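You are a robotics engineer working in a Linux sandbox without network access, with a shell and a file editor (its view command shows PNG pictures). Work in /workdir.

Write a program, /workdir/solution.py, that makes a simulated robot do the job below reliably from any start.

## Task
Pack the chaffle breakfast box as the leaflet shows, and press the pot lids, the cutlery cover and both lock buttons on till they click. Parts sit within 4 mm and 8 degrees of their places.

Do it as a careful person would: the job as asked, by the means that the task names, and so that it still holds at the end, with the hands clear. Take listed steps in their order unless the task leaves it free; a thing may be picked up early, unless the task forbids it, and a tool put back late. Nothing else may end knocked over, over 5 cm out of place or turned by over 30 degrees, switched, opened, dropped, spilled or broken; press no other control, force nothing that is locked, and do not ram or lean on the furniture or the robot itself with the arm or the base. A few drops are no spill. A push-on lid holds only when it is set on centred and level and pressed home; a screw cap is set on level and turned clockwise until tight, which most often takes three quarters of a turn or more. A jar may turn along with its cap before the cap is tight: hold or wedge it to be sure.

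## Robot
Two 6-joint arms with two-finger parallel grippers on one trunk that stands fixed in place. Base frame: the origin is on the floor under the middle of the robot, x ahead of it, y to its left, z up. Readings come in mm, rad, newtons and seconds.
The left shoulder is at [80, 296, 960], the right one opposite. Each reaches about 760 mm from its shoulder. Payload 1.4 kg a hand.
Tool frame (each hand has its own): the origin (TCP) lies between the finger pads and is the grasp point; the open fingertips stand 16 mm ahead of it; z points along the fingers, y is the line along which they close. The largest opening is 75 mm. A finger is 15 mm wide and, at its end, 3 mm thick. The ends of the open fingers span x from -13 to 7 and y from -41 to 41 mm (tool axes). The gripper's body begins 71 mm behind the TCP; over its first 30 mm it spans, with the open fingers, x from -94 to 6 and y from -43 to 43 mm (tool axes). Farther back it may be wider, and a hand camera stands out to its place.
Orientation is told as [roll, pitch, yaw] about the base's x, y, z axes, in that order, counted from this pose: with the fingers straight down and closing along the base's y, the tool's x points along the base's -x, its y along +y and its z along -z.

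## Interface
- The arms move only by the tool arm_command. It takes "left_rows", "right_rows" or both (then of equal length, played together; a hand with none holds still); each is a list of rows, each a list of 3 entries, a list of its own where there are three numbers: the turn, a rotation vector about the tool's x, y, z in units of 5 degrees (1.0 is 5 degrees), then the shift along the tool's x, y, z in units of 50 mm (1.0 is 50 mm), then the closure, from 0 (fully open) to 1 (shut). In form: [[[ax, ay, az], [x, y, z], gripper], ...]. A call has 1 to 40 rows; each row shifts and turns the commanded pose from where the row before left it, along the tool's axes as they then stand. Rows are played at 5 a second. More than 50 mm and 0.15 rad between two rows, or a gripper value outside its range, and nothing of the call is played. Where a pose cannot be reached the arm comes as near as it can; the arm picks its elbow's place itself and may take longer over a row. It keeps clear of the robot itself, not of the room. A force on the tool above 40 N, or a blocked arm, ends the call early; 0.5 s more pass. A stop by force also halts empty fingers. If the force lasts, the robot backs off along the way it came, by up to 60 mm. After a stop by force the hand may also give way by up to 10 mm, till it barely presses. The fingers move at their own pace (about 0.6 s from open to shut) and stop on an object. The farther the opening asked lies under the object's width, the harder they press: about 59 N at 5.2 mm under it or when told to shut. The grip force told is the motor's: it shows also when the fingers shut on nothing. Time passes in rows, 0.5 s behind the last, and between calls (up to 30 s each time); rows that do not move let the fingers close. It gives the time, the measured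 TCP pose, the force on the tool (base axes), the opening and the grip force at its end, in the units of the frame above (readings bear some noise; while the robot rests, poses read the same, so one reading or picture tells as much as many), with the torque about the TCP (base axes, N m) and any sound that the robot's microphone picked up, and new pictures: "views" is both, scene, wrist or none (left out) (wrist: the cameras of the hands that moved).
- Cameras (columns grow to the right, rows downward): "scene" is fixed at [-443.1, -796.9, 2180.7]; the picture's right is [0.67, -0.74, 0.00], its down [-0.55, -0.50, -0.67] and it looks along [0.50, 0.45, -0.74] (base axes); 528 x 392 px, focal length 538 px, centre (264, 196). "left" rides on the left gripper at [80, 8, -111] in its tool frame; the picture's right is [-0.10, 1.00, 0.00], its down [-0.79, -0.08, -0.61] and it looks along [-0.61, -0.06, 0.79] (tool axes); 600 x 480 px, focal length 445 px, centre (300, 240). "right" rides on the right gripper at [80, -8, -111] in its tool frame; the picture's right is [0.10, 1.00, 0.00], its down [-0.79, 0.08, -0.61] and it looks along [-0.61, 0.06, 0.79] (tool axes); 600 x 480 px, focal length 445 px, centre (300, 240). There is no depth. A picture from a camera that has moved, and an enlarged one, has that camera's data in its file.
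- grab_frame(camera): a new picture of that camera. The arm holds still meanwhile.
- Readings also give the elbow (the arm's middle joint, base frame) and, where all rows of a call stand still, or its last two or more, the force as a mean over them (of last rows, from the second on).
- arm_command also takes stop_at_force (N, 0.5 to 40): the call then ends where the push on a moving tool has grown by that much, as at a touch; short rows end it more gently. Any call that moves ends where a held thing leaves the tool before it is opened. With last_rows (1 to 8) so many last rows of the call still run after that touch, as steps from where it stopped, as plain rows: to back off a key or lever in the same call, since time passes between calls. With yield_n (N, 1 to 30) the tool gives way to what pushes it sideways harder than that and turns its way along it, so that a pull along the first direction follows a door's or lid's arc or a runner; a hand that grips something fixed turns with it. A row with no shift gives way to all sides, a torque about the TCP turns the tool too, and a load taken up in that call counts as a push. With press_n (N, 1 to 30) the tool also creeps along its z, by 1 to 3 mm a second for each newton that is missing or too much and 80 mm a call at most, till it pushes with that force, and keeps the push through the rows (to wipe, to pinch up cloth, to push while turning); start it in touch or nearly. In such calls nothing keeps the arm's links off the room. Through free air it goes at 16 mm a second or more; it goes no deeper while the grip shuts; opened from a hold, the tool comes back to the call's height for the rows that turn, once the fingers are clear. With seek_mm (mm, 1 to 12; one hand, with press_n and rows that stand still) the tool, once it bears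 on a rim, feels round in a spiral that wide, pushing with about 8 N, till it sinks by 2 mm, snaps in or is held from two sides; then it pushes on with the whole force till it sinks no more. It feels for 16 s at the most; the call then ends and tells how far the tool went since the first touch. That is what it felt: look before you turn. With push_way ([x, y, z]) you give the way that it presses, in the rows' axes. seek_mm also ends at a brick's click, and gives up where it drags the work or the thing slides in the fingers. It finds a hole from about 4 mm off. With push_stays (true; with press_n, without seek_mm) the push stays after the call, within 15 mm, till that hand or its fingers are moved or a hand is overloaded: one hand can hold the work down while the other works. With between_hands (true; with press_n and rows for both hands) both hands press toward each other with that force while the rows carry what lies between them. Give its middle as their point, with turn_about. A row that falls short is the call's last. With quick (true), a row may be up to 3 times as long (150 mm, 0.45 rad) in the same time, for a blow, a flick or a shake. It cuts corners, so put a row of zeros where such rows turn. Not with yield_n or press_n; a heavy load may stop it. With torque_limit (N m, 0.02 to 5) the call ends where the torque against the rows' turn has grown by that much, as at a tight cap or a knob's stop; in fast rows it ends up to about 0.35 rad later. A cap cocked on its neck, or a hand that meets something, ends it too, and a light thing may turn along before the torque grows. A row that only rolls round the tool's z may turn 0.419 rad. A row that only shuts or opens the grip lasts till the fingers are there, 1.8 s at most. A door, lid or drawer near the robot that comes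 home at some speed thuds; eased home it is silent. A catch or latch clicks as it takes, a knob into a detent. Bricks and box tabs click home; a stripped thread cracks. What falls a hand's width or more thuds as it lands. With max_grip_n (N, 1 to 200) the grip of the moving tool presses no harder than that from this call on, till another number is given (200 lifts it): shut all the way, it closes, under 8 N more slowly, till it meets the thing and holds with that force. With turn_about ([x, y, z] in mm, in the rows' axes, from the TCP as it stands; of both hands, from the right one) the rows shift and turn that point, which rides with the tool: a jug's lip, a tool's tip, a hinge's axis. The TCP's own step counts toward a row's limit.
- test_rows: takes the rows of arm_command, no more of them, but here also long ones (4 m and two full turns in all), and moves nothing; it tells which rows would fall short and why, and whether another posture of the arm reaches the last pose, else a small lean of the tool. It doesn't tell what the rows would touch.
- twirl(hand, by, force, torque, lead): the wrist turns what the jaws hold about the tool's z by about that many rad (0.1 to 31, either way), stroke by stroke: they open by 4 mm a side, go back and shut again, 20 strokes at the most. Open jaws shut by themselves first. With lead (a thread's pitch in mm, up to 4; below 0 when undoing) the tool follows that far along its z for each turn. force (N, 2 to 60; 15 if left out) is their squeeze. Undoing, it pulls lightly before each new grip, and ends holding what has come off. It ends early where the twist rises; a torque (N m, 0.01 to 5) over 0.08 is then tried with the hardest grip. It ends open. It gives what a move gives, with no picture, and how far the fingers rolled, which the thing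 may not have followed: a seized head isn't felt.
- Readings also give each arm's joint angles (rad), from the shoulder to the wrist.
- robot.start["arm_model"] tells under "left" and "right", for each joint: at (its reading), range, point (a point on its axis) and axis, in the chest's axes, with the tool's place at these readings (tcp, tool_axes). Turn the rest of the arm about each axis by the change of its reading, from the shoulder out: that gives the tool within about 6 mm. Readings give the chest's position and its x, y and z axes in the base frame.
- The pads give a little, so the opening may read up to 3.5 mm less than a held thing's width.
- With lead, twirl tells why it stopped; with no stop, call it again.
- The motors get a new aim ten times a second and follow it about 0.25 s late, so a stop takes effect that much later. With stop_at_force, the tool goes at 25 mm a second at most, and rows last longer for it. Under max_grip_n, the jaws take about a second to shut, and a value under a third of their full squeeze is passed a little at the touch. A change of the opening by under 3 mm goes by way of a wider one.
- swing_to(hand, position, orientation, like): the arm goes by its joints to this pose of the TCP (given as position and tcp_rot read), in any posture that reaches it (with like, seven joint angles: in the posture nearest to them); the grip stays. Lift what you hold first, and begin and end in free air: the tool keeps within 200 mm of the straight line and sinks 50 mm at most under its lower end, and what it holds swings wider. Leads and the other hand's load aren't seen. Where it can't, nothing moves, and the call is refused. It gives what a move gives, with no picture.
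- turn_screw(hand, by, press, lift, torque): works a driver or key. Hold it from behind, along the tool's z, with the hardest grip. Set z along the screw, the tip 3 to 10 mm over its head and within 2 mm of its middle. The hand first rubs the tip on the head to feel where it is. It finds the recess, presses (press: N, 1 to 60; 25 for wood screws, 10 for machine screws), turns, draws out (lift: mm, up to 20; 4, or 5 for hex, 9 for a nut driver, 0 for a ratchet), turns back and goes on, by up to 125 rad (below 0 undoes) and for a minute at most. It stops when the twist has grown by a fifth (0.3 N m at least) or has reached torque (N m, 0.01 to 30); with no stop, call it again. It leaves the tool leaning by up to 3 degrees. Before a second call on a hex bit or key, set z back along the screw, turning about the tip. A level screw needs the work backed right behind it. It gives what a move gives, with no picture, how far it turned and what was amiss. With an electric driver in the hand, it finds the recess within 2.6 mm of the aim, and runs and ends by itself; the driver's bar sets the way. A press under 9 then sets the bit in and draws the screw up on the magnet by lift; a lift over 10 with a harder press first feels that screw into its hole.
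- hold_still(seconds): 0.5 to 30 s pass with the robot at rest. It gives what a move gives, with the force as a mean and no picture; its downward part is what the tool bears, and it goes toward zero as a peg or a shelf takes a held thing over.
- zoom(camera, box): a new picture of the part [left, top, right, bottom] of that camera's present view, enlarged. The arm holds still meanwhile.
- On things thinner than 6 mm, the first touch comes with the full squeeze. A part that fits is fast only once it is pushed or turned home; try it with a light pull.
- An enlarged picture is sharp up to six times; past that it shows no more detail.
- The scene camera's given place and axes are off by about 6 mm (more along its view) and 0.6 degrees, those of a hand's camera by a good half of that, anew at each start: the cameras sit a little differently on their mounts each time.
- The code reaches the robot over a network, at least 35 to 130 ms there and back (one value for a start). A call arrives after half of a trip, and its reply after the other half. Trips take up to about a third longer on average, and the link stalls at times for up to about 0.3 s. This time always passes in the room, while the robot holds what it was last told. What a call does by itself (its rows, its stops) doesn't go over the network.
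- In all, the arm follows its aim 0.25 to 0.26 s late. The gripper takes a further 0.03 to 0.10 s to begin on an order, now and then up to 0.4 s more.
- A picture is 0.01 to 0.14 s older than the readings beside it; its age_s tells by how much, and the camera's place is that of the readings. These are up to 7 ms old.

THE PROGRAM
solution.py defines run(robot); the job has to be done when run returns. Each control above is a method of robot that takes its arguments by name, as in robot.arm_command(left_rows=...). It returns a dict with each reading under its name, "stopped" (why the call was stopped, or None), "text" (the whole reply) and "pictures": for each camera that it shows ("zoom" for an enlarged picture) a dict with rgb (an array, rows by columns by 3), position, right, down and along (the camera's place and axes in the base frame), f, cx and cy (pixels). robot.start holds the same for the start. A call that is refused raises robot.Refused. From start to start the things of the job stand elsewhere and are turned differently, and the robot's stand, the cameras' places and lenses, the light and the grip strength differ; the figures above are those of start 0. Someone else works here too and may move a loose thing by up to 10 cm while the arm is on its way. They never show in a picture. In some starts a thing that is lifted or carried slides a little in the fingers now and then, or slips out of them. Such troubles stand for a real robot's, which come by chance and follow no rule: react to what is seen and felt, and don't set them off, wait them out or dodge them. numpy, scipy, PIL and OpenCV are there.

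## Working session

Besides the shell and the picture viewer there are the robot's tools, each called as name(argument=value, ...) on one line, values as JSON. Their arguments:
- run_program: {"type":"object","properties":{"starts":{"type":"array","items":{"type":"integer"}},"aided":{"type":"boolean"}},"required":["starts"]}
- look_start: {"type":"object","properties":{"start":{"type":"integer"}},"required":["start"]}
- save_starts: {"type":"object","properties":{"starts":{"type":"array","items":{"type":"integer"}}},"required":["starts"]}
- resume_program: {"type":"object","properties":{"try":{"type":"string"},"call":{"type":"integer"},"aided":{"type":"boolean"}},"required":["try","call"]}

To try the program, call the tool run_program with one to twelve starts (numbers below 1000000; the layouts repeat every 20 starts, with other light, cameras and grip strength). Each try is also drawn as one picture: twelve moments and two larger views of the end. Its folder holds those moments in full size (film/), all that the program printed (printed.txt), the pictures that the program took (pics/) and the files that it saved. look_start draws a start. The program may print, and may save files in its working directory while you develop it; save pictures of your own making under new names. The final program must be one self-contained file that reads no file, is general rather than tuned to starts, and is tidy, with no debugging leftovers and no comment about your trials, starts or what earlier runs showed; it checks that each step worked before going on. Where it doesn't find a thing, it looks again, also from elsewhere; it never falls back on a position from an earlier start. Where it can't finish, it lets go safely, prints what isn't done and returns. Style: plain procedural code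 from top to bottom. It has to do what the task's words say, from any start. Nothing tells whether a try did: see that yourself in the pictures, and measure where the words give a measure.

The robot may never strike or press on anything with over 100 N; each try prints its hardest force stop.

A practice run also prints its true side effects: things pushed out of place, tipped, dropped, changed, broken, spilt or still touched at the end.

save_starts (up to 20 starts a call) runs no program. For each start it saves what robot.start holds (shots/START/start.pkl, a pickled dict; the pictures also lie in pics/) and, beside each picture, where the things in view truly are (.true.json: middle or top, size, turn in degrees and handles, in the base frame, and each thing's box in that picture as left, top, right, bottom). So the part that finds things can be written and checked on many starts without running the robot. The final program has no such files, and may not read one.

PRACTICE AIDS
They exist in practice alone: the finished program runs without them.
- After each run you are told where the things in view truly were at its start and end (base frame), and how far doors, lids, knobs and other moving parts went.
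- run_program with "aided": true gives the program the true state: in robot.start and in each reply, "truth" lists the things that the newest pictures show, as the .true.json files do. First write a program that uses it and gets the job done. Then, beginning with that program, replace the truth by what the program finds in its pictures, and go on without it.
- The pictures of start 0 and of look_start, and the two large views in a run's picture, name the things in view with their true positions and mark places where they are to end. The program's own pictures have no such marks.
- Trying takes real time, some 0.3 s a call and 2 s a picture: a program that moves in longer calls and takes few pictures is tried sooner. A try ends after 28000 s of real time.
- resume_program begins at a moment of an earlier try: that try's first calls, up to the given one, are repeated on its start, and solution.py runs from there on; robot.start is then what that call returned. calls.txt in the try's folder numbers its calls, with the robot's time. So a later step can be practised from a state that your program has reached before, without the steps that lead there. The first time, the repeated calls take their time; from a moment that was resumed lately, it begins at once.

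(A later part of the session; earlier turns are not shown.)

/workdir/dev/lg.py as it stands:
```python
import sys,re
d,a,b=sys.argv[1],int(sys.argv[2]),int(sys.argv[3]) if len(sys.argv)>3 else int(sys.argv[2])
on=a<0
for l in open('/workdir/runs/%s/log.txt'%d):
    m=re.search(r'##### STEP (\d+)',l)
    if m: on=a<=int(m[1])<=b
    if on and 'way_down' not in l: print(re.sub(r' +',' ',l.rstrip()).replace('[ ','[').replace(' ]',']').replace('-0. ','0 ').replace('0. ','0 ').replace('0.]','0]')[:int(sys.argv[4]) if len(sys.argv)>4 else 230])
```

```bash
cd /workdir; cat src/c_arm.py src/i_observing.py
```

```text
# ---------------------------------------------------------------- the arms

SIDE = {'left': 1, 'right': -1}
OTHER = {'left': 'right', 'right': 'left'}
LOW = np.array([-2.583, -1.536, 0.42, -1.536, 0.25, -2.059])
HIGH = np.array([3.019, 2.059, 3.054, 1.536, 2.89, 2.059])
STICTION = np.array([0.12, 0.4, 0.3, 0.3, 0.25, 0.2]) * DEG
BACKLASH = np.array([0.12, 0.05, 0.05, 0.05, 0.05, 0.05]) * DEG
STIFFNESS = np.array([80, 80, 80, 30, 10, 10]) * 1e3
FULL_OPENING = 75.
FINGERTIP = 16.
FINGER = np.array([[16, -6, 5, 2.5], [-10, -30, 5.5, 6.5], [-20, -39, 6, 10], [-52, -68, 6, 23.5],
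                   [-71, -94, 6, 24]])       # z, least x, greatest x, thickness
ARMS = {}
WORLD = {}


def shoulder(hand):
    return ARMS[hand]['base'][:3, 3]


def set_errors(hand, errors):
    """Takes over an arm's errors; 'skew' leads from the frame of its readings to the true one."""
    nominal = shift(60, 300 * SIDE[hand], 960)
    base = nominal @ screw([*errors[30:], 0])
    ARMS[hand].update(errors=errors, base=base, skew=base @ inverse(nominal))


def links(hand, q):
    """The frames of the six joints and of the tool."""
    s, q = SIDE[hand], np.moveaxis(np.asarray(q, float), -1, 0)
    steps = [ARMS[hand]['base'] @ about(2, -s * q[0]), shift(20) @ about(1, q[1]),
             shift(z=264) @ about(1, q[2] - np.pi / 2), shift(245, 0, 60) @ about(1, q[3] - np.pi / 2),
             shift(z=-74) @ about(0, s * (q[4] - np.pi / 2)), about(2, s * q[5]),
             shift(-44, 0, -166.3) @ about(1, np.pi)]
    return list(itertools.accumulate(steps, np.matmul))


def joint_screws(hand, frames):
    """How each joint moves the tool, as six columns of screws in the base frame."""
    s = SIDE[hand]
    axes = np.array([F[:3, k] * sign for F, k, sign in zip(frames, (2, 1, 1, 1, 0, 2), (-s, 1, 1, 1, s, s))])
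    return np.c_[np.cross([F[:3, 3] for F in frames[:6]], axes), axes].T


def solve_joints(hand, tool):
    """The joint angles for a tool pose; not a number where it is out of reach."""
    s, tool = SIDE[hand], inverse(ARMS[hand]['base']) @ tool
    wrist = apply(tool, [[-44, 0, -166.3]])[..., 0, :]
    swing = np.arctan2(wrist[..., 1], wrist[..., 0])
    M = about(2, -swing) @ tool @ about(1, np.pi)
    pitch = np.arctan2(M[..., 0, 2], M[..., 2, 2])
    out, up = norm(wrist[..., :2]) - 20 + 74 * np.sin(pitch), wrist[..., 2] + 74 * np.cos(pitch)
    upper, fore = 264, np.hypot(245, 60)
    with np.errstate(invalid='ignore'):
        bend = np.arccos((out ** 2 + up ** 2 - upper ** 2 - fore ** 2) / (2 * upper * fore))
    lift = np.arctan2(out, up) - np.arctan2(fore * np.sin(bend), upper + fore * np.cos(bend))
    elbow = bend + np.arctan2(60, 245)
    return np.stack([-s * swing, lift, elbow, pitch - lift - elbow + np.pi,
                     np.pi / 2 - s * np.arcsin(np.clip(M[..., 1, 2], -1, 1)),
                     s * np.arctan2(M[..., 1, 0], M[..., 1, 1])], -1)


def error_terms(hand, q, slack):
    """What a joint's true angle differs by from its reading: offset, sag, backlash, side of the load."""
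    F = links(hand, q)
    p = [M[:3, 3] for M in F]
    centres = np.array([p[0], (p[1] + p[2]) / 2, (p[2] + p[3]) / 2, 0.3 * p[3] + 0.7 * p[4], p[4],
                        apply(F[6], [[-44, 0, -90]])[0]])
    force = np.outer([0, 1.47, 0.98, 0.47, 0.4, 0.55], [0, 0, -9.81e-3])
    load = np.cumsum(np.c_[force, np.cross(centres, force)][::-1], 0)[::-1]
    torque = (load * joint_screws(hand, F).T).sum(1)
    return np.hstack([np.diag(v) for v in (np.ones(6), torque, slack, np.tanh(torque / 0.05))])


def true_joints(hand, q=None):
    arm = ARMS[hand]
    q = arm['q'] if q is None else q
    return q + error_terms(hand, q, arm['slack']) @ arm['errors'][6:30]


def read_joints(hand, true):
    """What the joints read when they truly stand at these angles."""
    return true + (true - ARMS[hand]['errors'][6:12]) - true_joints(hand, true - ARMS[hand]['errors'][6:12])


def tool_pose(hand):
    return links(hand, true_joints(hand))[6]


def joint_room(hand, q):
    """How far true joint angles are from the nearest limit; below zero where they cannot be had."""
    read = q - ARMS[hand]['errors'][6:12]
    room = np.minimum(read - LOW, HIGH - read).min(-1)
    return np.nan_to_num(np.minimum(room, q[..., 2] - LOW[2]), nan=-1.)


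def nominal_mount(hand):
    s = SIDE[hand]
    along = unit(np.array([-0.6064, -0.0591 * s, 0.793]))
    down = unit(np.cross(along, [-0.097 * s, 0.9953, 0]))
    M = shift(80.4, 7.8 * s, -111)
    M[:3, :3] = np.c_[np.cross(down, along), down, along]
    return M


def mount(hand):
    return nominal_mount(hand) @ screw(ARMS[hand]['errors'][:6])


def finger_corners(side, rows):
    return np.array([(x, side * y, z) for z, x0, x1, thick in rows for x in (x0, x1) for y in (0, thick)])


FINGER_SOLIDS = {s: [solid(finger_corners(s, rows), 1.5) for rows in (FINGER[:3], FINGER[2:])] for s in (1, -1)}
BODY = [block(-94, 6, -62, 62, -101, -62), block(-74, -14, -30, 30, -200, -101)]
CAMERA = [block(74, 102, -22, 22, -134, -106), block(-14, 76, -6, 6, -130, -112)]
BODY_SOLIDS = [solid(corners, 4) for corners in BODY]
CAMERA_SOLIDS = [solid(corners, 4) for corners in CAMERA]
LINK_SOLIDS = {1: solid(block(-35, 35, -35, 35, -30, 294)), 2: solid(block(-30, 275, -35, 35, -20, 90)),
               3: solid(block(-35, 35, -35, 35, -100, 30))}


def arm_solids(hand, frames, opening, camera=True):
    parts = BODY_SOLIDS + (CAMERA_SOLIDS if camera else [])
    for s in (1, -1):
        parts = parts + moved(shift(y=s * opening / 2), FINGER_SOLIDS[s])
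    return moved(frames[6], parts) + [moved(frames[k], [body])[0] for k, body in LINK_SOLIDS.items() if camera]


def read(reply):
    """Takes over the readings of a reply."""
    for hand, arm in ARMS.items():
        if hand + '_position' in reply:
            M = shift(*reply[hand + '_position'])
            M[:3, :3] = Rotation.from_euler('xyz', reply[hand + '_tcp_rot']).as_matrix()
            q = solve_joints(hand, arm['skew'] @ M @ about(1, np.pi))
            if not q[2] > 0.6:
                q = np.delete(reply[hand + '_joint angles'], 2)
            arm['slack'] = np.clip(arm['slack'] + (q - arm.get('q', q)) / BACKLASH, -1, 1)
            arm.update(q=q, opening=reply[hand + '_opening'], force=np.array(reply[hand + '_wrist_force']))
    return reply


def resync(hand):
    """Sets the commanded pose to the one that is read, so that it is known again."""
    arm, robot = ARMS[hand], WORLD['robot']
    arm['aim'] = arm['q'].copy()
    M = inverse(arm['skew']) @ links(hand, arm['aim'])[6] @ about(1, np.pi)
    try:
        read(robot.swing_to(hand=hand, position=M[:3, 3].tolist(),
                            orientation=Rotation.from_matrix(M[:3, :3]).as_euler('xyz').tolist()))
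    except robot.Refused:
        pass


def send(hand, path=(), rest=0, **options):
    """Plays commanded joint angles, one set a row, and then some rows at rest."""
    arm = ARMS[hand]
    path = [arm['aim']] + list(path)
    path = np.array(path + [path[-1]] * rest)
    tools = links(hand, path)[6]
    steps = unscrew(inverse(tools[:-1]) @ tools[1:])
    rows = [[(v[3:] / (5 * DEG)).round(6).tolist(), (v[:3] / 50).round(6).tolist(), arm['closure']] for v in steps]
    for first in range(0, len(rows), 40):
        reply = read(WORLD['robot'].arm_command(**{hand + '_rows': rows[first:first + 40]}, **options))
        arm['aim'] = path[min(first + 40, len(rows))]
        WORLD['heard'] += 'click' in reply['text'].lower() or 'snap' in reply['text'].lower()
        if reply['stopped'] or 'out of reach' in reply['text']:
            resync(hand)
            raise Setback(f'the {hand} arm stopped: {reply["stopped"] or "out of reach"}')
    return reply


def in_rows(hand, corners, pace, gently=False):
    """Cuts a path through joint angles into rows, at a share of the greatest speed; gently eases in and out."""
    dense = np.vstack([np.linspace(a, b, 25)[1:] for a, b in zip(corners, corners[1:])])
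    dense = np.vstack([corners[0], dense])
    tools = links(hand, dense)[6]
    steps = unscrew(inverse(tools[:-1]) @ tools[1:])
    cost = np.max([norm(steps[:, :3]) / 48, norm(steps[:, 3:]) / 0.143, abs(np.diff(dense, axis=0)).max(1) / 0.25], 0)
    done = np.r_[0, np.cumsum(cost + 1e-9)] / pace
    marks = np.linspace(0, done[-1], int(done[-1]) + 2)[1:]
    if gently:
        marks = np.convolve(np.r_[0, 0, marks, done[-1], done[-1]], np.ones(3) / 3, 'valid')
    return np.array([np.interp(marks, done, column) for column in dense.T]).T


def grip(hand, opening, force=200):
    """Opens or shuts the fingers. A thing that turns between them may end the call early, so it is repeated."""
    ARMS[hand]['closure'] = float(np.clip(1 - opening / FULL_OPENING, 0, 1))
    try:
        send(hand, rest=1, max_grip_n=force)
    except Setback:
        send(hand, rest=1, max_grip_n=force)


def straight(hand, start, goal, pieces=6):
    """True joint angles along the straight way between two tool poses."""
    step = unscrew(inverse(start) @ goal)
    return solve_joints(hand, start @ screw(np.linspace(0, 1, pieces + 1)[:, None] * step))


def slide(hand, goal, speed=60., rest=0):
    """Moves the tool straight to a pose (speed in mm/s), with each joint led by its friction."""
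    arm = ARMS[hand]
    way = straight(hand, tool_pose(hand), goal)
    if joint_room(hand, way[1:]).min() < -0.03:
        raise Setback(f'the {hand} arm cannot go straight there')
    way = way + np.linspace(arm['q'] - way[0], read_joints(hand, way[-1]) - way[-1], len(way))
    rows = in_rows(hand, way, min(speed / 240, 0.8))
    lead = STICTION * np.tanh(np.diff(rows, axis=0, prepend=way[:1]) / (0.15 * DEG))
    rows = np.clip(rows + lead + arm['sag'], LOW - [0, 0, 0.06, 0, 0, 0], HIGH)
    send(hand, np.vstack([in_rows(hand, [arm['aim'], rows[0]], 1.), rows[1:]]), rest)
    return lead[-1]


def settle(hand, goal, tolerance=0.7, tries=5, speed=60., point=(0, 0, 0)):
    """Slides to a pose and repeats it until a point that rides with the tool reads there."""
    arm = ARMS[hand]
    for _ in range(tries):
        lead = slide(hand, goal, speed)
        arm['sag'] = np.clip(0.6 * arm['sag'] + 0.4 * (arm['aim'] - lead - arm['q']), -1.5 * DEG, 1.5 * DEG)
        miss = (apply(tool_pose(hand), [point]) - apply(goal, [point]))[0]
        if norm(miss * [1, 1, 0.6]) < tolerance:
            break
    return miss


# ---------------------------------------------------------------- close looks

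def follow(part, pose):
    """Gives a part a new pose; what sits on it goes along."""
    for rider in PARTS:
        if rider.get('on') is part:
            follow(rider, pose @ inverse(part['pose']) @ rider['pose'])
    part['pose'] = pose


def update_held():
    for hand, arm in ARMS.items():
        if arm['part']:
            arm['part']['pose'] = tool_pose(hand) @ arm['part']['grasp']


def around(part, distance=200):
    """The solids of the other parts that may hide it."""
    return solids_of(near(centre_of(part), [p for p in PARTS if p is not part and p['pose'] is not None], distance))


def resting(part, mm=2., degrees=2., loose=0.4):
    """The prior for a part that stands on something; loose is how far its height and lean may differ."""
    return prior_at(part['pose'], KINDS[part['kind']]['middle'], np.eye(4), mm, mm, loose, loose / 2, loose / 2, degrees)


def gripped(part, mm=1.5, degrees=1.5):
    """The prior for a part between the fingers."""
    return prior_at(part['pose'], inverse(part['grasp'])[:3, 3], tool_pose(part['hand']), mm, 0.8, mm, 1.2, degrees, 1.2)


def fit_part(part, views, prior, reaches=(10, 7, 5, 3, 2, 2), start=None):
    return track(KINDS[part['kind']], part['pose'] if start is None else start, views, prior, reaches, around(part), part['pose'])


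def observe(views, things):
    """Corrects the poses of parts, each given with its prior, by what the hands see from where they stand.

    Returns for each hand what leads from its computed pose to its true one, and for each part
    the share of its outline that was found (1 where too little of it is in sight to tell).
    """
    update_held()
    n, hands, supports = 6 * len(things), list(SIDE), []
    H = block_diag(*[prior for _, prior in things], *[np.linalg.inv(spread_at(tool_pose(h), 0.8, 0.2)) for h in hands])
    g, floor = np.zeros(n + 12), np.linalg.inv(weights(0.15, 0.15, 0.15, 0.1, 0.1, 0.1))
    for k, (part, prior) in enumerate(things):
        pose, _, support, count, evidence = fit_part(part, views, prior)
        supports.append(support if count > 25 else 1.)
        local, offset = adjoint(inverse(part['pose'])), unscrew(inverse(part['pose']) @ pose)
        for view, information, pull in evidence if support > 0.35 else ():
            J = np.zeros((6, n + 12))
            J[:, 6 * k:6 * k + 6] = np.eye(6)
            for h, sign in ((part['hand'], 1), (view['hand'], -1)):
                if h:
                    J[:, n + 6 * hands.index(h):][:, :6] += sign * local
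            term = np.linalg.solve(np.eye(6) + information @ floor, np.c_[information, pull + information @ offset])
            H, g = H + J.T @ term[:, :6] @ J, g + J.T @ term[:, 6]
    steps = np.linalg.solve(H, g).reshape(-1, 6)
    for (part, _), pose in zip(things, [part['pose'] @ screw(step) for (part, _), step in zip(things, steps)]):
        follow(part, pose)
        if part['hand']:
            part['grasp'] = inverse(tool_pose(part['hand'])) @ pose
    tools = {h: tool_pose(h) for h in hands}
    return {h: tools[h] @ screw(adjoint(inverse(tools[h])) @ step) @ inverse(tools[h]) for h, step in zip(hands, steps[-2:])}, supports


def riders(part):
    return [other for other in PARTS if other.get('on') is part and other['pose'] is not None]


def with_riders(part):
    """The shape of a part together with all that sits on it."""
    shape = dict(KINDS[part['kind']])
    for rider in riders(part):
        M, more = inverse(part['pose']) @ rider['pose'], with_riders(rider)
        shape.update(outlines=shape['outlines'] + [(apply(M, corners), colour) for corners, colour in more['outlines']],
                     solids=shape['solids'] + moved(M, more['solids']), colour=shape['colour'] + '+' + more['colour'],
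                     **{key: np.vstack([shape[key], apply(M, more[key])]) for key in ('hull', 'cloud')})
    return shape


def lowest(part):
    return lowest(part['on']) if part.get('on') else part


def find_again(part, views, reach=20):
    """Finds a part that has been pushed by about so far, with what sits on it; tells whether it did."""
    shape, middle = with_riders(part), centre_of(part)
    others = solids_of([p for p in near(middle, standing([part]), 200) if lowest(p) is not part and lowest(part) is not p])
    x, y, yaw = (RANDOM.normal(size=(50 * reach, 3)) * [reach, reach, 0.35] * RANDOM.choice([0.3, 1], (50 * reach, 3))).T
    poses = shift(middle[0] + x, middle[1] + y, middle[2]) @ about(2, yaw) @ shift(*-middle) @ part['pose']
    spread = adjoint(inverse(part['pose']) @ shift(*middle))[:, [0, 1, 5]] * [5, 5, 0.07]
    hunted = hunt(shape, poses, views, [hunting_maps(view, shape, others) for view in views], spread, rounds=4)[0]
    fits = []
    for pose in [*hunted[:12:4], *poses[np.argsort(np.hypot(x, y) + 60 * abs(yaw))[:600:50]]]:
        prior = prior_at(pose, shape['middle'], np.eye(4), 12, 12, 0.5, 0.5, 0.5, 12)
        fits.append(track(shape, pose, views, prior, (18, 12, 8, 5, 3, 2, 2), others))
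        if fits[-1][2] > 0.7 and fits[-1][3] > 40:
            break
    pose, _, support, count, _ = max(fits, key=lambda fit: fit[2] * min(fit[3], 40))
    if support > 0.55 and count > 25:
        follow(part, pose)
    return support > 0.55 and count > 25


def still_held(part, views):
    """Whether a part is seen between the fingers; finds it there if it has slid or turned."""
    update_held()
    shape, tool, middle = KINDS[part['kind']], tool_pose(part['hand']), inverse(part['grasp'])[:3, 3]
    maps = [hunting_maps(view, shape) for view in views]

    def mark(fit):
        return fit[2] + np.mean([overlap(view, m, shape, fit[0][None])[0] for view, m in zip(views, maps)])
    fits = [fit_part(part, views, gripped(part)), fit_part(part, views, gripped(part, 6, 12), (16, 12, 8, 5, 3, 2, 2))]
    if max(fit[2] for fit in fits) < 0.62:
        moves = RANDOM.normal(size=(900, 6)) * [9, 0.5, 9, 0.02, 0.35, 0.02] * RANDOM.choice([0.4, 1], (900, 1))
        spread = adjoint(inverse(part['grasp'])) * [4, 0.5, 4, 0.02, 0.1, 0.02]
        start = hunt(shape, tool @ screw(moves) @ part['grasp'], views, maps, spread)[0][0]
        fits.append(fit_part(part, views, prior_at(part['pose'], middle, tool, 20, 1.5, 20, 3, 40, 3), start=start))
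    marks = [mark(fit) - 0.04 * k for k, fit in enumerate(fits)]
    best = fits[int(np.argmax(marks))]
    if best is not fits[0] and max(marks) > 0.5:
        part['grasp'] = inverse(tool) @ best[0]
    return max(marks) > 0.5


def watch(hand, points, busy, hiding):
    """A picture of points from beside the other arm, which takes the given joint angles meanwhile; none if it cannot be had."""
    maps, other, middle = relief(), OTHER[hand], points.mean(0)
    q = np.vstack([true_joints(hand), camera_choices(hand, middle, (200, 450), maps)])
    for angles in busy:
        q = q[arm_gap(hand, q, angles) > 38]
    if not len(q):
        return []
    seen, rays = in_sight(hand, q, points)
    across = norm(np.cross(unit(rays.mean(1)), unit(middle - (tool_pose(other) @ mount(other))[:3, 3])))
    sideways = abs(unit(rays.mean(1)) @ tool_pose(other)[:3, 1])
    marks = 0.7 * across + 0.5 * sideways - norm(rays.mean(1)) / 400 - 0.15 * effort(hand, q) + 0.2 * (effort(hand, q) == 0)
    some = np.argsort(-marks - 3 * seen.mean(1) + RANDOM.normal(size=len(q)) * 0.3 * (effort(hand, q) > 0))[:60]
    solids = hiding + arm_solids(other, links(other, true_joints(other)), ARMS[other]['opening'])
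    shown = [(seen[k] & ~hidden(points, points[0] - rays[k, 0], solids)).mean() for k in some]
    q = q[some[np.argsort(-marks[some] - 3 * np.array(shown))]]
    if effort(hand, q[0]) == 0:
        return [take(hand)]
    try:
        return [look_from(hand, q, maps)]
    except Setback:
        return []


def table_corners():
    return [f(np.argwhere(WORLD['table']), 0) + ORIGIN for f in (np.min, np.max)]


def look_ahead(hand, part, tool, maps):
    """A picture of a part from a pose that differs no more than need be from that of a tool."""
    moves = RANDOM.normal(size=(600, 6)) * [40, 40, 25, 0.25, 0.25, 0.25] * np.linspace(0, 1.3, 600)[:, None]
    turns = screw(moves * [0, 0, 0, 1, 1, 1])
    q = solve_joints(hand, shift(*(tool[:3, 3] + moves[:, :3]).T) @ turns @ shift(*-tool[:3, 3]) @ tool)
    good = np.flatnonzero(joint_room(hand, q) > 0.004)
    good = good[(headroom(hand, q[good], maps) > 3.9) & (body_gap(hand, q[good]) > 0)]
    if not len(good):
        return take(hand)
    seen = in_sight(hand, q[good], apply(part['pose'], KINDS[part['kind']]['cloud']))[0].mean(1)
    marks = np.minimum(seen, 0.75) - norm(moves[good] / [400, 400, 400, 2.5, 2.5, 2.5])
    return look_from(hand, q[good[np.argsort(-marks)]], maps)


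def look_for(part):
    """Finds a part that is not where it was: first nearby, then all over the table."""
    whole, last = table_corners(), part['pose']
    stretches = [whole, whole]
    if last is not None:
        stretches.insert(0, tuple(np.clip(centre_of(part)[:2] + d, *whole) for d in (-140, 140)))
    for low, high in stretches:
        if part['kind'] in ('box', 'stand') or riders(part):
            if find_again(part, best_views(survey(*stretches[0], 3), centre_of(part), 4), 70):
                return
            continue
        part['pose'] = None
        found = find(part['kind'], survey(low, high, 3 if low is not whole[0] else 2), low - 40, high + 40)
        if found:
            part['pose'] = found[0]
            stands = [p for p in near(centre_of(part), standing(), 70) if p['kind'] == 'stand']
            part['on'] = stands[0] if stands and 'divider' in part['kind'] and found[0][2, 2] > 0.9 else None
            return
    raise Setback(f'the {part["kind"]} is not to be seen')
```

```bash
cd /workdir; cat src/b_models.py; cat dev/dm.py; ls runs/020_start7/ runs/020_start7/dbg | head -20; python3 dev/dm.py 020_start7:165,166,167,168
```

```text
# ---------------------------------------------------------------- what the parts look like

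# Hue (degrees) and strength are measured from the table's own colour; brightness is on a log scale.
COLOURS = {      # hue from, to; strength from, to; brightness from
    'table': (-360, 720, -1, 0.085, 3.9), 'white': (25, 85, 0.115, 0.38, 4.3), 'green': (92, 130, 0.4, 9, 0),
    'teal': (155, 185, 0.3, 9, 0), 'blue': (192, 230, 0.22, 9, 0), 'pale blue': (175, 240, 0.085, 0.33, 4.3),
    'yellow': (67, 90, 0.7, 9, 0), 'orange': (39, 66, 0.82, 9, 0), 'golden': (46, 69, 0.66, 1.3, 0),
    'brown': (21, 42, 0.42, 0.98, 0), 'red': (-8, 20, 0.55, 9, 0), 'wood': (44, 66, 0.42, 0.85, 0),
    'warm': (5, 75, 0.25, 9, 0), 'greenish': (85, 150, 0.12, 9, 0), 'pale': (-360, 720, 0.07, 0.36, 3.8)}


def kind(colour, pieces, lines=(), spin=None, flip=True, lying=(), **more):
    """A part of convex pieces that stands on its origin; lines are further edges to be seen on it.

    It looks alike when turned about its spin axis, and with flip when turned end for end.
    It can also lie rolled over by the angles in lying.
    """
    hull = np.vstack(pieces)
    size, middle = np.ptp(hull, axis=0), (hull.min(0) + hull.max(0)) / 2
    alike = about(2, np.array([0, np.pi] if flip and spin != 2 else [0.]))
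    if spin is not None:
        alike = (alike[:, None] @ shift(*middle) @ about(spin, np.arange(0, 360, 5) * DEG) @ shift(*-middle)).reshape(-1, 4, 4)
    rests = about(0, np.array([0., *lying]) * DEG) @ shift(*-middle)
    rests[:, 2, 3] -= apply(rests, hull)[..., 2].min(1)
    few = hull[np.unique((hull @ (directions(-3, -1, 0, 1, 3) / size).T).argmax(0))]
    cloud = np.vstack([few] + [(few + np.roll(few, k, 0)) / 2 for k in (1, 3)])
    return {'colour': colour, 'sign': (colour, 0.5), 'solids': [solid(corners, -0.3) for corners in pieces], 'hull': few, 'cloud': cloud,
            'outlines': [(corners, colour) for corners in pieces] + [(corners, None) for corners in lines],
            'size': size, 'middle': middle, 'spin': spin, 'flip': flip and spin != 2, 'alike': alike, 'rests': rests, **more}


def tub(a, b, r, heights):
    return np.vstack([disc(r, heights, n=12) + [x, y, 0] for x in (a - r, r - a) for y in (b - r, r - b)])


def slot(x, y, length, gap, thick, top, foot=3.):
    """Two ribs with chamfered tops, running along x."""
    section = [(0, foot), (thick, foot), (thick, top), (thick - 0.4, top), (0, top - 3.7)]
    return [np.array([(x + e * length / 2, y + s * (gap / 2 + v), z) for e in (1, -1) for v, z in section]) for s in (1, -1)]


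def turned(profile, n=32):
    """A round body from pairs of radius and height."""
    return np.vstack([disc(r, (z,), n=n) for r, z in profile])


FLOOR, RIM = 3., 61.2
CHAFFLE_ROWS, SAUSAGE_ROWS, DIVIDER_ROWS = (26, -2, -30, -58), (-27.7, -62), (48, -5)
RINGS, RING_ROW, PINS = (29.7, 81.7), 38.3, (-123.3, 123.3)


def box_kind():
    a, b, wall = 111., 82.8, 2.5
    ribs = [rib for y in CHAFFLE_ROWS for rib in slot(-55.2, y, 50.2, 15.5, 2.4, 18)]
    ribs += [rib for y in SAUSAGE_ROWS for rib in slot(55.2, y, 40, 22.5, 2.4, 11.9)]
    for s, y in zip((-1, 1), DIVIDER_ROWS):
        ribs += slot(s * 17, y, 18, 4.3, 2.6, 17.4) + slot(s * (a - wall - 3.1), y, 6.2, 4.3, 2.6, 54.8)
        ribs += [rib[:, [1, 0, 2]] for rib in slot(s * (b - wall - 3.1), 0, 6.2, 4.3, 2.6, 54.8)]
    tabs = [rounded(block(s * (a - 1), s * 133, -12.4, 12.4, 54.4, 59.8), 1.2) for s in (1, -1)]
    pins = [turned([(3, RIM), (3, 73.7), (1.4, 76.6)], 12) + [x, 0, 0] for x in PINS]
    rings = [disc(23.3, (FLOOR, 10.1), x, RING_ROW) for x in RINGS]
    walls = [block(-a + 2, a - 2, s * (b - wall), s * (b - 0.2), 0.5, RIM - 0.3) for s in (1, -1)]
    walls += [block(s * (a - wall), s * (a - 0.2), -b + 2, b - 2, 0.5, RIM - 0.3) for s in (1, -1)]
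    profile = ((1.9, 0), (0.6, 0.6), (0, 1.9), (0, RIM - 1.3), (0.4, RIM - 0.4), (1.3, RIM))
    outlines = [(np.vstack([tub(a - k, b - k, 5.5 - k, (z,)) for k, z in profile]), 'white'), (tub(a - 2.15, b - 2.15, 4, (RIM - 0.4,)), None)]
    outlines += list(zip(rings + tabs, ('orange', 'pale blue', 'white', 'white'))) + [(c, None) for c in pins + ribs]
    return kind('white', walls + ribs + tabs + pins + [block(-a + 2, a - 2, -b + 2, b - 2, 0.5, FLOOR - 0.5)],
                outlines=outlines, hull=block(-a, a, -b, b, 0, RIM))


def divider(length):
    return np.vstack([block(-length / 2, length / 2, -1.5, 1.5, 3, 54), block(3 - length / 2, length / 2 - 3, -1.5, 1.5, 0, 0)])


def chaffle_kind():
    a = np.linspace(0, np.pi, 17)
    body = np.vstack([np.c_[r * np.cos(a), np.full(17, y), r * np.sin(a)] for r, y in ((44.1, -6.4), (46.4, -2.8), (46.4, 2.8), (44.1, 6.4))])
    return kind('golden', [body], lying=[90], outlines=[(body, 'warm')])


def sausage_kind():
    profile = [(r, s * x) for s in (1, -1) for r, x in ((9.9, 37.5), (7.5, 44), (2.9, 46.3))]
    return kind('brown', [turned(profile, 16)[:, ::-1] + [0, 0, 9.7]], spin=0)


def lid_kind():
    tabs = [block(s * 110.3, s * 134, -13.6, 13.6, 0, 4.9) for s in (1, -1)]
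    plate, tray = block(-110.8, 110.8, -82.7, 82.7, 0, 4.2), block(-77.7, 77.7, -24.8, 24.8, 4.2, 16.7)
    walls = [block(-77.7, 77.7, y - 1.3, y + 1.3, 4.2, 16.7) for y in (-23.5, 0, 23.5)]
    walls += [block(s * 75.1, s * 77.7, -24.8, 24.8, 4.2, 16.7) for s in (1, -1)]
    lines = [tray, tray[1::2]] + [disc(4.1, (4.9,), x) for x in PINS] + [panel(-75.1, 75.1, s * 1.3, s * 22.2, 16.7) for s in (1, -1)]
    return kind('teal', [plate] + tabs + walls, outlines=[(c, 'teal') for c in [plate] + tabs] + [(c, None) for c in lines], hull=plate)


def cutlery_kind(colour, head):
    pieces = [rounded(block(-69.5, 19.5, -3.9, 3.9, 1.5, 7.5), 1.5), block(20, 37, -3.2, 3.2, 0.3, 4), head]
    return kind(colour, pieces, flip=False, hull=block(-71, 71, -5.4, 5.4, 0, 8))


def rack_kind():
    ribs = [rib for y in (-48, -16, 16, 48) for rib in slot(0, y, 60, 16, 2.5, 22, 6)]
    base = block(-50.5, 50.5, -63, 63, 0, 6)
    return kind('white', [base] + ribs, outlines=[(base, 'white')] + [(rib, None) for rib in ribs], sign=('white', 0.25))


BEARERS = ('rack', 'board', 'stand', 'lid', 'cover')
STAND = [block(-60, 60, -48, 48, 0, 8)] + [rib for y in (-32, 0, 32) for rib in slot(0, y, 83, 4, 4, 24, 8)]
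IN_STAND = [('long divider', shift(0, 32, 8)), ('short divider', shift(0, 0, 8)), ('short divider', shift(0, -32, 8))]
KINDS = {
    'box': box_kind(), 'rack': rack_kind(), 'stand': kind('wood', STAND),
    'board': kind('wood', [block(-57, 57, -44, 44, 0, 9)]),
    'long divider': kind('green', [divider(157)], lying=[90], outlines=[(divider(157), 'greenish')]),
    'short divider': kind('green', [divider(103)], lying=[90], outlines=[(divider(103), 'greenish')]),
    'dividers': kind('green', [divider(length) + [0, y, 8] for length, y in ((157, 32), (103, 0), (103, -32))], flip=False),
    'sausage': sausage_kind(), 'chaffle': chaffle_kind(), 'lid': lid_kind(),
    'ice pack': kind('blue', [rounded(block(-41.7, 41.7, -7.6, 7.6, 4.3, 48.7), 4.3)], lying=[90]),
    'syrup pot': kind('warm', [disc(19.1, (0, 37.6))], [disc(17.7, (37.6,))], spin=2, full=True),
    'cheese pot': kind('pale', [disc(19.1, (0, 37.6))], [disc(17.7, (37.6,))], spin=2, full=True, sign=('white', 0.85)),
    'pot lid': kind('green', [turned([(22.6, 0), (22.6, 9), (22, 10.7)])], spin=2),
    'button': kind('red', [turned([(10, 0), (10, 12.4), (9.55, 14.3)], 24)], spin=2),
    'fork': cutlery_kind('yellow', block(35.3, 71, -9, 9, 0.5, 3.5)),
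    'spoon': cutlery_kind('orange', disc(1, (1.5, 4.5)) * [18, 9, 1] + [53, 0, 0]),
    'cover': kind('white', [block(-81.8, 81.8, -28.6, 28.6, 0, 11.6)])}
KINDS['dividers']['rests'] = np.eye(4)[None]

import sys,cv2,numpy as np
ims=[]
for a in sys.argv[1:]:
    d,ns=a.split(':')
    for n in ns.split(','):
        im=cv2.imread('/workdir/runs/%s/dbg/%03d.jpg'%(d,int(n)))
        if im is None: print('none',d,n); continue
        im=cv2.resize(im,(480,384),interpolation=cv2.INTER_AREA); cv2.putText(im,d[-6:]+':'+n,(4,16),0,0.55,(0,255,255),2); ims.append(im)
c=3 if len(ims)!=4 else 2
while len(ims)%c: ims.append(0*ims[0])
cv2.imwrite('/tmp/m.png',np.vstack([np.hstack(ims[i:i+c]) for i in range(0,len(ims),c)]))
runs/020_start7/:
calls.txt
dbg
film
film.png
log.txt
pics
printed.txt
sends.pkl
solution.py
views.pkl

runs/020_start7/dbg:
034.jpg
035.jpg
036.jpg
037.jpg
038.jpg
039.jpg
040.jpg
```

View /tmp/m.png

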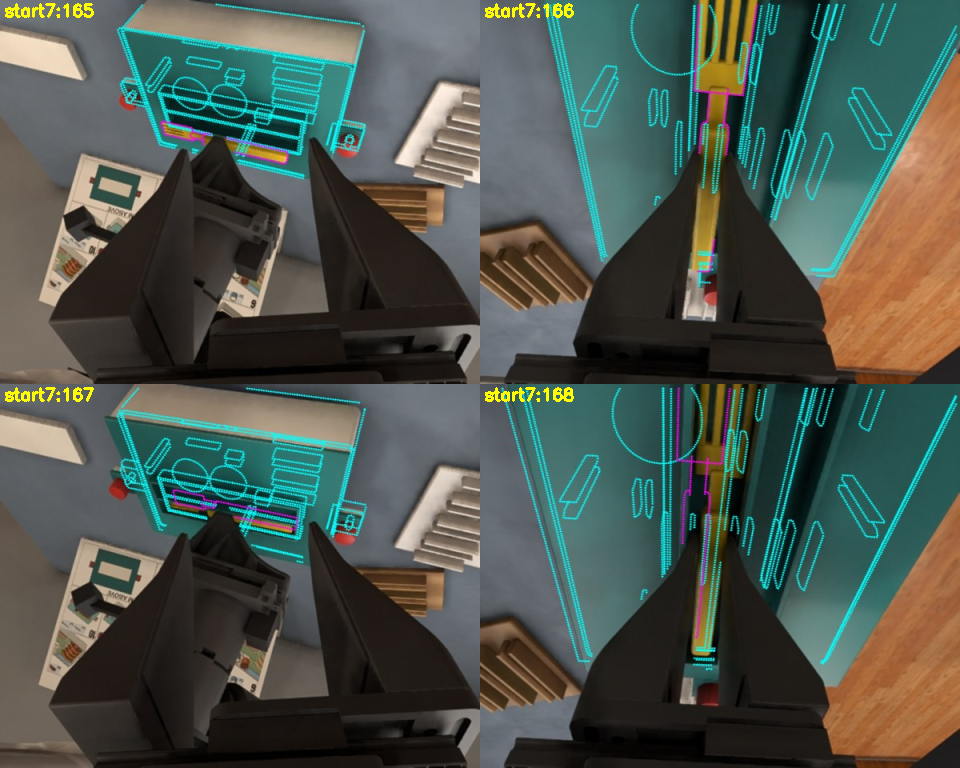

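```bash
cd /workdir; python3 dev/lg.py 020_start9 14 14 200 | head -14; python3 dev/lg.py 020_start11 17 17 200 | head -20;  python3 dev/lg.py 020_start5 0 2 200 | head -90; python3 dev/dm.py 020_start9:144,145,146,147 020_start5:79,80
```

```text
 841.4 c607 p144 ##### STEP 14 lid
 841.4 c607 p144 grab right lid [541. -684. 748.] mark 13.09 which 2 span 3 lean51 roll0 at [6. 24. 20] slant [0 0 -0]
 846.8 c610 p145 observe lid s0.77 d[-0.6 0.4 0.7 -0.1 0.1 -0.2] warp [1.4 0 1.1 0.1 0.1 -0.1]
 851.2 c614 p145 lower -> [0] left -1.17 F [-7. 4. 4.] xy [0.6 -0.1]
 853.1 c616 p145 grab -> opening 2.40
 854.6 c618 p146 still_held True slid [-0.6 0.3 2.2 1.2 -0.1 -0.2]
 854.6 c618 p146 set_down right lid [489. -345. 802.] drop 0.00 lean51 roll1
 868.0 c623 p148 still_held False slid [0 0 0 0 0 0]
 869.8 c624 p148 recover !!! the lid is not in the right hand [75.3, 17.9]
 875.0 c626 p148 look_for lid
 977.6 c704 p187 recover !!! the lid is not to be seen [75.3, 17.9]
 977.6 c704 p187 look_for lid
1064.9 c768 p219 recover !!! the lid is not to be seen [75.3, 17.9]
1064.9 c768 p219 look_for lid
 977.6 c703 p154 ##### STEP 17 fork
 977.6 c703 p154 grab right fork [348. -277. 744.] mark 15.74 which 0 span 11 lean13 roll0 at [4. 0 18.] slant [0 0 0]
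 981.5 c706 p155 observe fork s0.84 d[1.1 -0.3 -0.3 -0.1 0 -0] warp [-0.2 0 -0.7 0 0 -0]
 986.1 c710 p155 lower -> [0] left -0.57 F [-4. 0 2.] xy [-1.9 -1.3]
 988.8 c713 p155 grab -> opening 9.90
 990.4 c715 p156 set_down right fork [451. 20 806.] drop 0.00 lean13 roll0
 997.5 c719 p158 observe box s0.62 d[-0.5 0.7 0 0 0 -0.3] lid s0.88 d[-1.3 0.8 0 -0.1 0 -0.3] fork s0.81 d[0.3 -0.2 -0.5 -0.1 -0.1 -0] warp [0.2 -0.2 -0.3 -0.1 0.1 0]
1004.4 c725 p158 settle -> [0 0.1 3.6]
1006.3 c727 p158 lower -> [11. 6. -3.5] left 12.00 F [-2. -1. 2.] xy [-1.4 -1.1]
1007.3 c730 p160 observe box s0.98 d[-0.1 -0.1 0 0 0 -0.1] lid s0.88 d[-0.2 0.2 0 -0.1 0 -0.1] fork s0.86 d[-0.1 -0.1 0.1 0 0.2 0.2] warp [-0.3 -0.3 -0.6 -0.1 0.1 0]
1015.5 c737 p160 lower -> [11. 6. -3.5] left 0.30 F [0 0 1.] xy [0.4 0.3]
1018.7 c742 p162 observe box s0.40 d[0.8 -1.2 0 0 0 1.1] lid s0.32 d[0 0 0 0 0 0] fork s0.38 d[2.8 0.3 -0.1 0 -0.2 0.4] warp [-0.1 0 -0.1 0 0 -0.1]
1018.7 c742 p162 seat_error -> fork [0 -2.8 -0.1] 0.41
1021.6 c743 p162 === CHECKPOINT step 18 call 743 cpu 144
 231.3 c162 p45 ##### STEP 0 long divider
 231.3 c162 p45 grab left short divider [630 156. 775.] mark 6.20 which 0 span 11 UNSOUND lean42 roll3 at [-4. 0 42.] slant [3. 0 19.]
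 241.9 c165 p46 observe stand s0.49 d[-1. 1.7 -0.1 0 0 0.3] short divider s0.60 d[0 1.3 0 0 0 2.1] warp [-0.2 -0.6 -0.2 0.1 0 -0]
 245.0 c168 p46 settle -> [0.1 -0.2 2.4]
 247.9 c171 p46 lower -> [18.9 9.5 0] left -2.92 F [1. 0 1.] xy [-1.2 0.1]
 251.7 c173 p46 grab -> opening 2.70
 253.1 c174 p46 drag stand [0.7 -39.2 0 0 0 2.] lean42 roll0
 258.3 c178 p46 drag -> [626. 154. 752.]
 258.3 c178 p46 grab left long divider [656. 165. 775.] mark 13.12 which 0 span 4 lean45 roll3 at [-13. 0 52.] slant [3. 0 3.]
 262.4 c181 p47 observe stand s0.27 d[0 0 0 0 0 0] long divider s0.82 d[-1. 1.5 -0.2 0.1 0.1 1.3] warp [-0.4 0 -0.3 0.1 0 -0.1]
 266.8 c185 p47 settle -> [0.6 -0.6 -1.4]
 268.8 c187 p47 lower -> [9.2 0] left -2.18 F [-12. 0 0] xy [-0.8 -0.3]
 271.4 c190 p47 settle -> [-0.2 -0.4 1.8]
 272.5 c191 p47 grab -> opening 2.10
 274.0 c193 p48 set_down left long divider [451. -143. 744.] drop 0.00 lean45 roll0
 287.9 c198 p50 observe box s0.77 d[-0.3 -0.6 0 0 0 -0.1] long divider s0.85 d[-1.4 -0.3 0.8 -0.1 0.1 0.3] warp [0.1 0.4 -0.5 0 0.2 0.1]
 293.8 c204 p50 settle -> [-1.7 1.8 -9.]
 299.8 c210 p50 lower -> [56. 51. 37.4 23.8 10.1 -3.5] left -0.41 F [0 -1. -0] xy [0.7 -0.3]
 303.1 c215 p52 observe box s0.67 d[0.3 -1. 0 0 0 -0] long divider s0.86 d[0.2 -0.6 0.3 -0.1 0.1 0.3] warp [0.5 0.8 0.8 -0.1 -0.1 -0]
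 303.1 c215 p52 seat_error -> long divider [1.3 -0.1 0.2] 0.34
 305.0 c216 p52 === CHECKPOINT step 1 call 216 cpu 52
 305.0 c216 p52 ##### STEP 1 short divider
 305.0 c216 p52 grab left short divider [629. 154. 775.] mark 15.53 which 0 span 3 lean42 roll0 at [-6. 0 47.] slant [0 0 0]
 310.3 c219 p53 observe stand s0.40 d[-0.1 0.7 -0.1 -0.1 0.1 0.7] short divider s0.23 d[0 0 0 0 0 0] warp [-0.3 -0.2 -0.2 0 -0.1 0]
 310.3 c219 p53 find_again -> stand False [630 154. 752.] -66.51
 310.3 c219 p53 find_again -> short divider False [629. 154. 775.] -67.19
 310.3 c219 p53 recover !!! the short divider is not where it was [23.3, 21.5]
 310.3 c219 p53 look_for stand
 325.6 c231 p59 find_again -> stand False [630 154. 752.] -66.51
 339.9 c241 p64 find_again -> stand True [625. 154. 752.] -66.32
 339.9 c241 p64 look_for -> [625. 154. 752.] [0 0 1.]
 339.9 c241 p64 look_for short divider
 354.8 c253 p70 look_for -> [624. 153. 773.] [0 0.02 1.]
 354.8 c253 p70 grab left short divider [624. 153. 773.] mark 15.79 which 0 span 3 lean36 roll1 at [-6. 0 41.] slant [0 0 0]
 360.8 c256 p71 observe stand s0.29 d[0 0 0 0 0 0] short divider s0.65 d[-0.1 0.7 0 0 0 0] warp [0 -0.1 0 0 0 0]
 367.8 c263 p71 lower -> [19.7 9.8 0] left 1.36 F [1. 0 0] xy [0.5 0.5]
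 371.5 c267 p71 grab -> opening 2.00
 373.0 c269 p72 set_down left short divider [490 -83. 743.] drop 0.00 lean36 roll0
 379.7 c273 p74 still_held True slid [-1.2 -0.4 -1.6 0.2 -0.5 -0]
 379.7 c273 p74 observe box s0.75 d[0.4 0.9 0 0 -0.1 0] short divider s0.90 d[1.5 0 -0.1 0 -0.2 0.1] warp [0.6 -0.3 -0.7 0.2 0.2 -0.1]
 391.6 c285 p74 lower -> [56. 51. 37.4 23.8 10.1 -3.5] left -0.66 F [1. 0 2.] xy [0.4 -0.1]
 395.1 c290 p76 observe box s0.68 d[0.2 -0.1 0 0 -0.1 -0] short divider s0.89 d[1.1 0.2 0 0 0.1 0.2] warp [1.1 0.3 -0.8 0.2 0 -0]
 395.1 c290 p76 seat_error -> short divider [0.4 -0.8 0] 0.24
 397.3 c291 p76 === CHECKPOINT step 2 call 291 cpu 70
 397.3 c291 p76 ##### STEP 2 short divider
 397.3 c291 p76 grab left short divider [597. 140 775.] mark 15.16 which 0 span 3 lean42 roll0 at [-7. 0 49.] slant [0 0 0]
 401.6 c294 p77 observe stand s0.29 d[0 0 0 0 0 0] short divider s0.76 d[-1.7 -3.4 -0.1 0 0 -2.5] warp [-0.2 0.3 -0.1 0 0 -0]
 407.8 c300 p77 lower -> [10.2 0] left -0.31 F [0 0 0] xy [1.8 0.4]
 410.5 c303 p77 grab -> opening 2.20
 412.0 c305 p78 hand_over left short divider [440 -98. 880] [3. 0 15.] mark 5.90
 420.7 c310 p80 observe short divider s0.92 d[1.1 -0.4 0.5 -0.3 -0.1 0.5] warp [0 -0.8 0 0.1 0 0.1]
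 424.8 c313 p80 settle -> [-1. 1.5 8.2]
 428.9 c317 p80 settle -> [0 -2.8 -2.6]
 436.4 c322 p81 still_held False slid [0 0 0 0 0 0]
 437.8 c323 p81 recover !!! the short divider is not in the right hand [17.1, 18.3]
 439.8 c324 p81 look_for short divider
 535.6 c399 p118 recover !!! the short divider is not to be seen [17.1, 18.3]
 535.6 c399 p118 look_for short divider
 617.5 c462 p149 recover !!! the short divider is not to be seen [17.1, 18.3]
 617.5 c462 p149 look_for short divider
 703.0 c528 p182 look_for -> [436. -142. 767.] [0 0 1.]
 703.0 c528 p182 grab right short divider [436. -142. 767.] mark 17.49 which 0 span 3 lean1 roll0 at [-4. 0 48.] slant [0 0 0]
 709.9 c531 p183 observe short divider s1.00 d[0 -1.4 0 0 0 -1.3] warp [0 0.1 0 0 0 -0]
 714.0 c535 p183 settle -> [-0.7 1.3 -4.2]
 716.0 c537 p183 lower -> [10.8 0] left -0.60 F [2. 1. 2.] xy [3.6 2.2]
 718.8 c540 p183 settle -> [1.8 1.7 -0.3]
 719.8 c541 p183 grab -> opening 2.10
 721.7 c543 p184 still_held True slid [4. 0.1 0 0 -2.6 -0]
 721.7 c543 p184 set_down right short divider [452. -199. 744.] drop 0.00 lean3 roll0
 731.4 c547 p186 still_held True slid [9.4 -0.2 -5.5 -0.5 2.3 -0.1]
 731.4 c547 p186 observe box s0.69 d[-1.2 0 0 0 0 -0] short divider s0.78 d[2.1 -0.3 -1.7 -0.1 0.1 0] warp [0.1 1. -0.1 -0.2 0 -0.1]
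 738.1 c553 p186 settle -> [3. 0.2 0]
 739.9 c555 p186 lower -> [56. 51. 37.4 23.8 10.1 -3.5] left 57.34 F [-4. 0 5.] xy [3.2 0.2]
 742.5 c559 p188 observe box s0.54 d[1.9 -2.9 0 0.1 0 -1.9] short divider s0.83 d[-1.5 -0.1 2.2 0.1 -0.1 0] warp [0.3 -0.1 0 0.1 0 -0.1]
 748.7 c565 p188 settle -> [3. 0.2 0.1]
 750.6 c567 p188 lower -> [56. 51. 37.4 23.8 10.1 -3.5] left 59.79 F [3. 1. 6.] xy [4.2 0.1]
 753.5 c571 p190 observe box s0.51 d[2. -2.4 -0.1 0 0 -1.] short divider s0.80 d[1.2 0 -2.8 -0.2 -0.4 -0.1] warp [0.3 0.1 -1.6 0 0.2 -0.1]
 759.5 c577 p190 settle -> [3.3 -0.2 -0.3]
 761.3 c579 p190 lower -> [56. 51. 37.4 23.8 10.1 -3.5] left 58.81 F [2. 0 6.] xy [4. 0.1]
 762.1 c582 p192 observe box s0.54 d[1. -2.6 -0.1 0 0 -1.1] short divider s0.79 d[1. 0 -0.6 0 0.2 0.1] warp [0 0 -2.2 0 0.1 -0.1]
 768.5 c588 p192 settle -> [4.5 0.8 0.7]
 770.5 c590 p192 lower -> [56. 51. 37.4 23.8 10.1 -3.5] left 58.75 F [2. 0 5.] xy [4.6 0.6]
 771.3 c593 p194 observe box s0.50 d[0.7 -3. 0 0 0 -1.3] short divider s0.78 d[-1.6 0 2.2 0.1 0 -0] warp [-0.2 -0.1 -0.6 0.1 0 -0.1]
 777.8 c599 p194 settle -> [4.9 0.8 0.1]
 779.6 c601 p194 lower -> [56. 51. 37.4 23.8 10.1 -3.5] left 59.30 F [3. -1. 7.] xy [5.7 1.]
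 780.5 c604 p196 observe box s0.52 d[1.4 -2.4 -0.1 0 0 -1.2] short divider s0.78 d[1.1 0 -1.7 -0.1 -0.2 -0] warp [0.3 -0.2 -1.6 0 0.1 -0.2]
 786.9 c610 p196 settle -> [3.6 -0.2 -0.7]
 788.7 c612 p196 lower -> [56. 51. 37.4 23.8 10.1 -3.5] left 59.10 F [2. 0 7.] xy [4.9 0.3]
 790.5 c614 p196 recover !!! the short divider does not go in [17.1, 2.1]
 796.1 c615 p196 set_down right short divider [432. -206. 743.] drop 0.00 lean1 roll0
```

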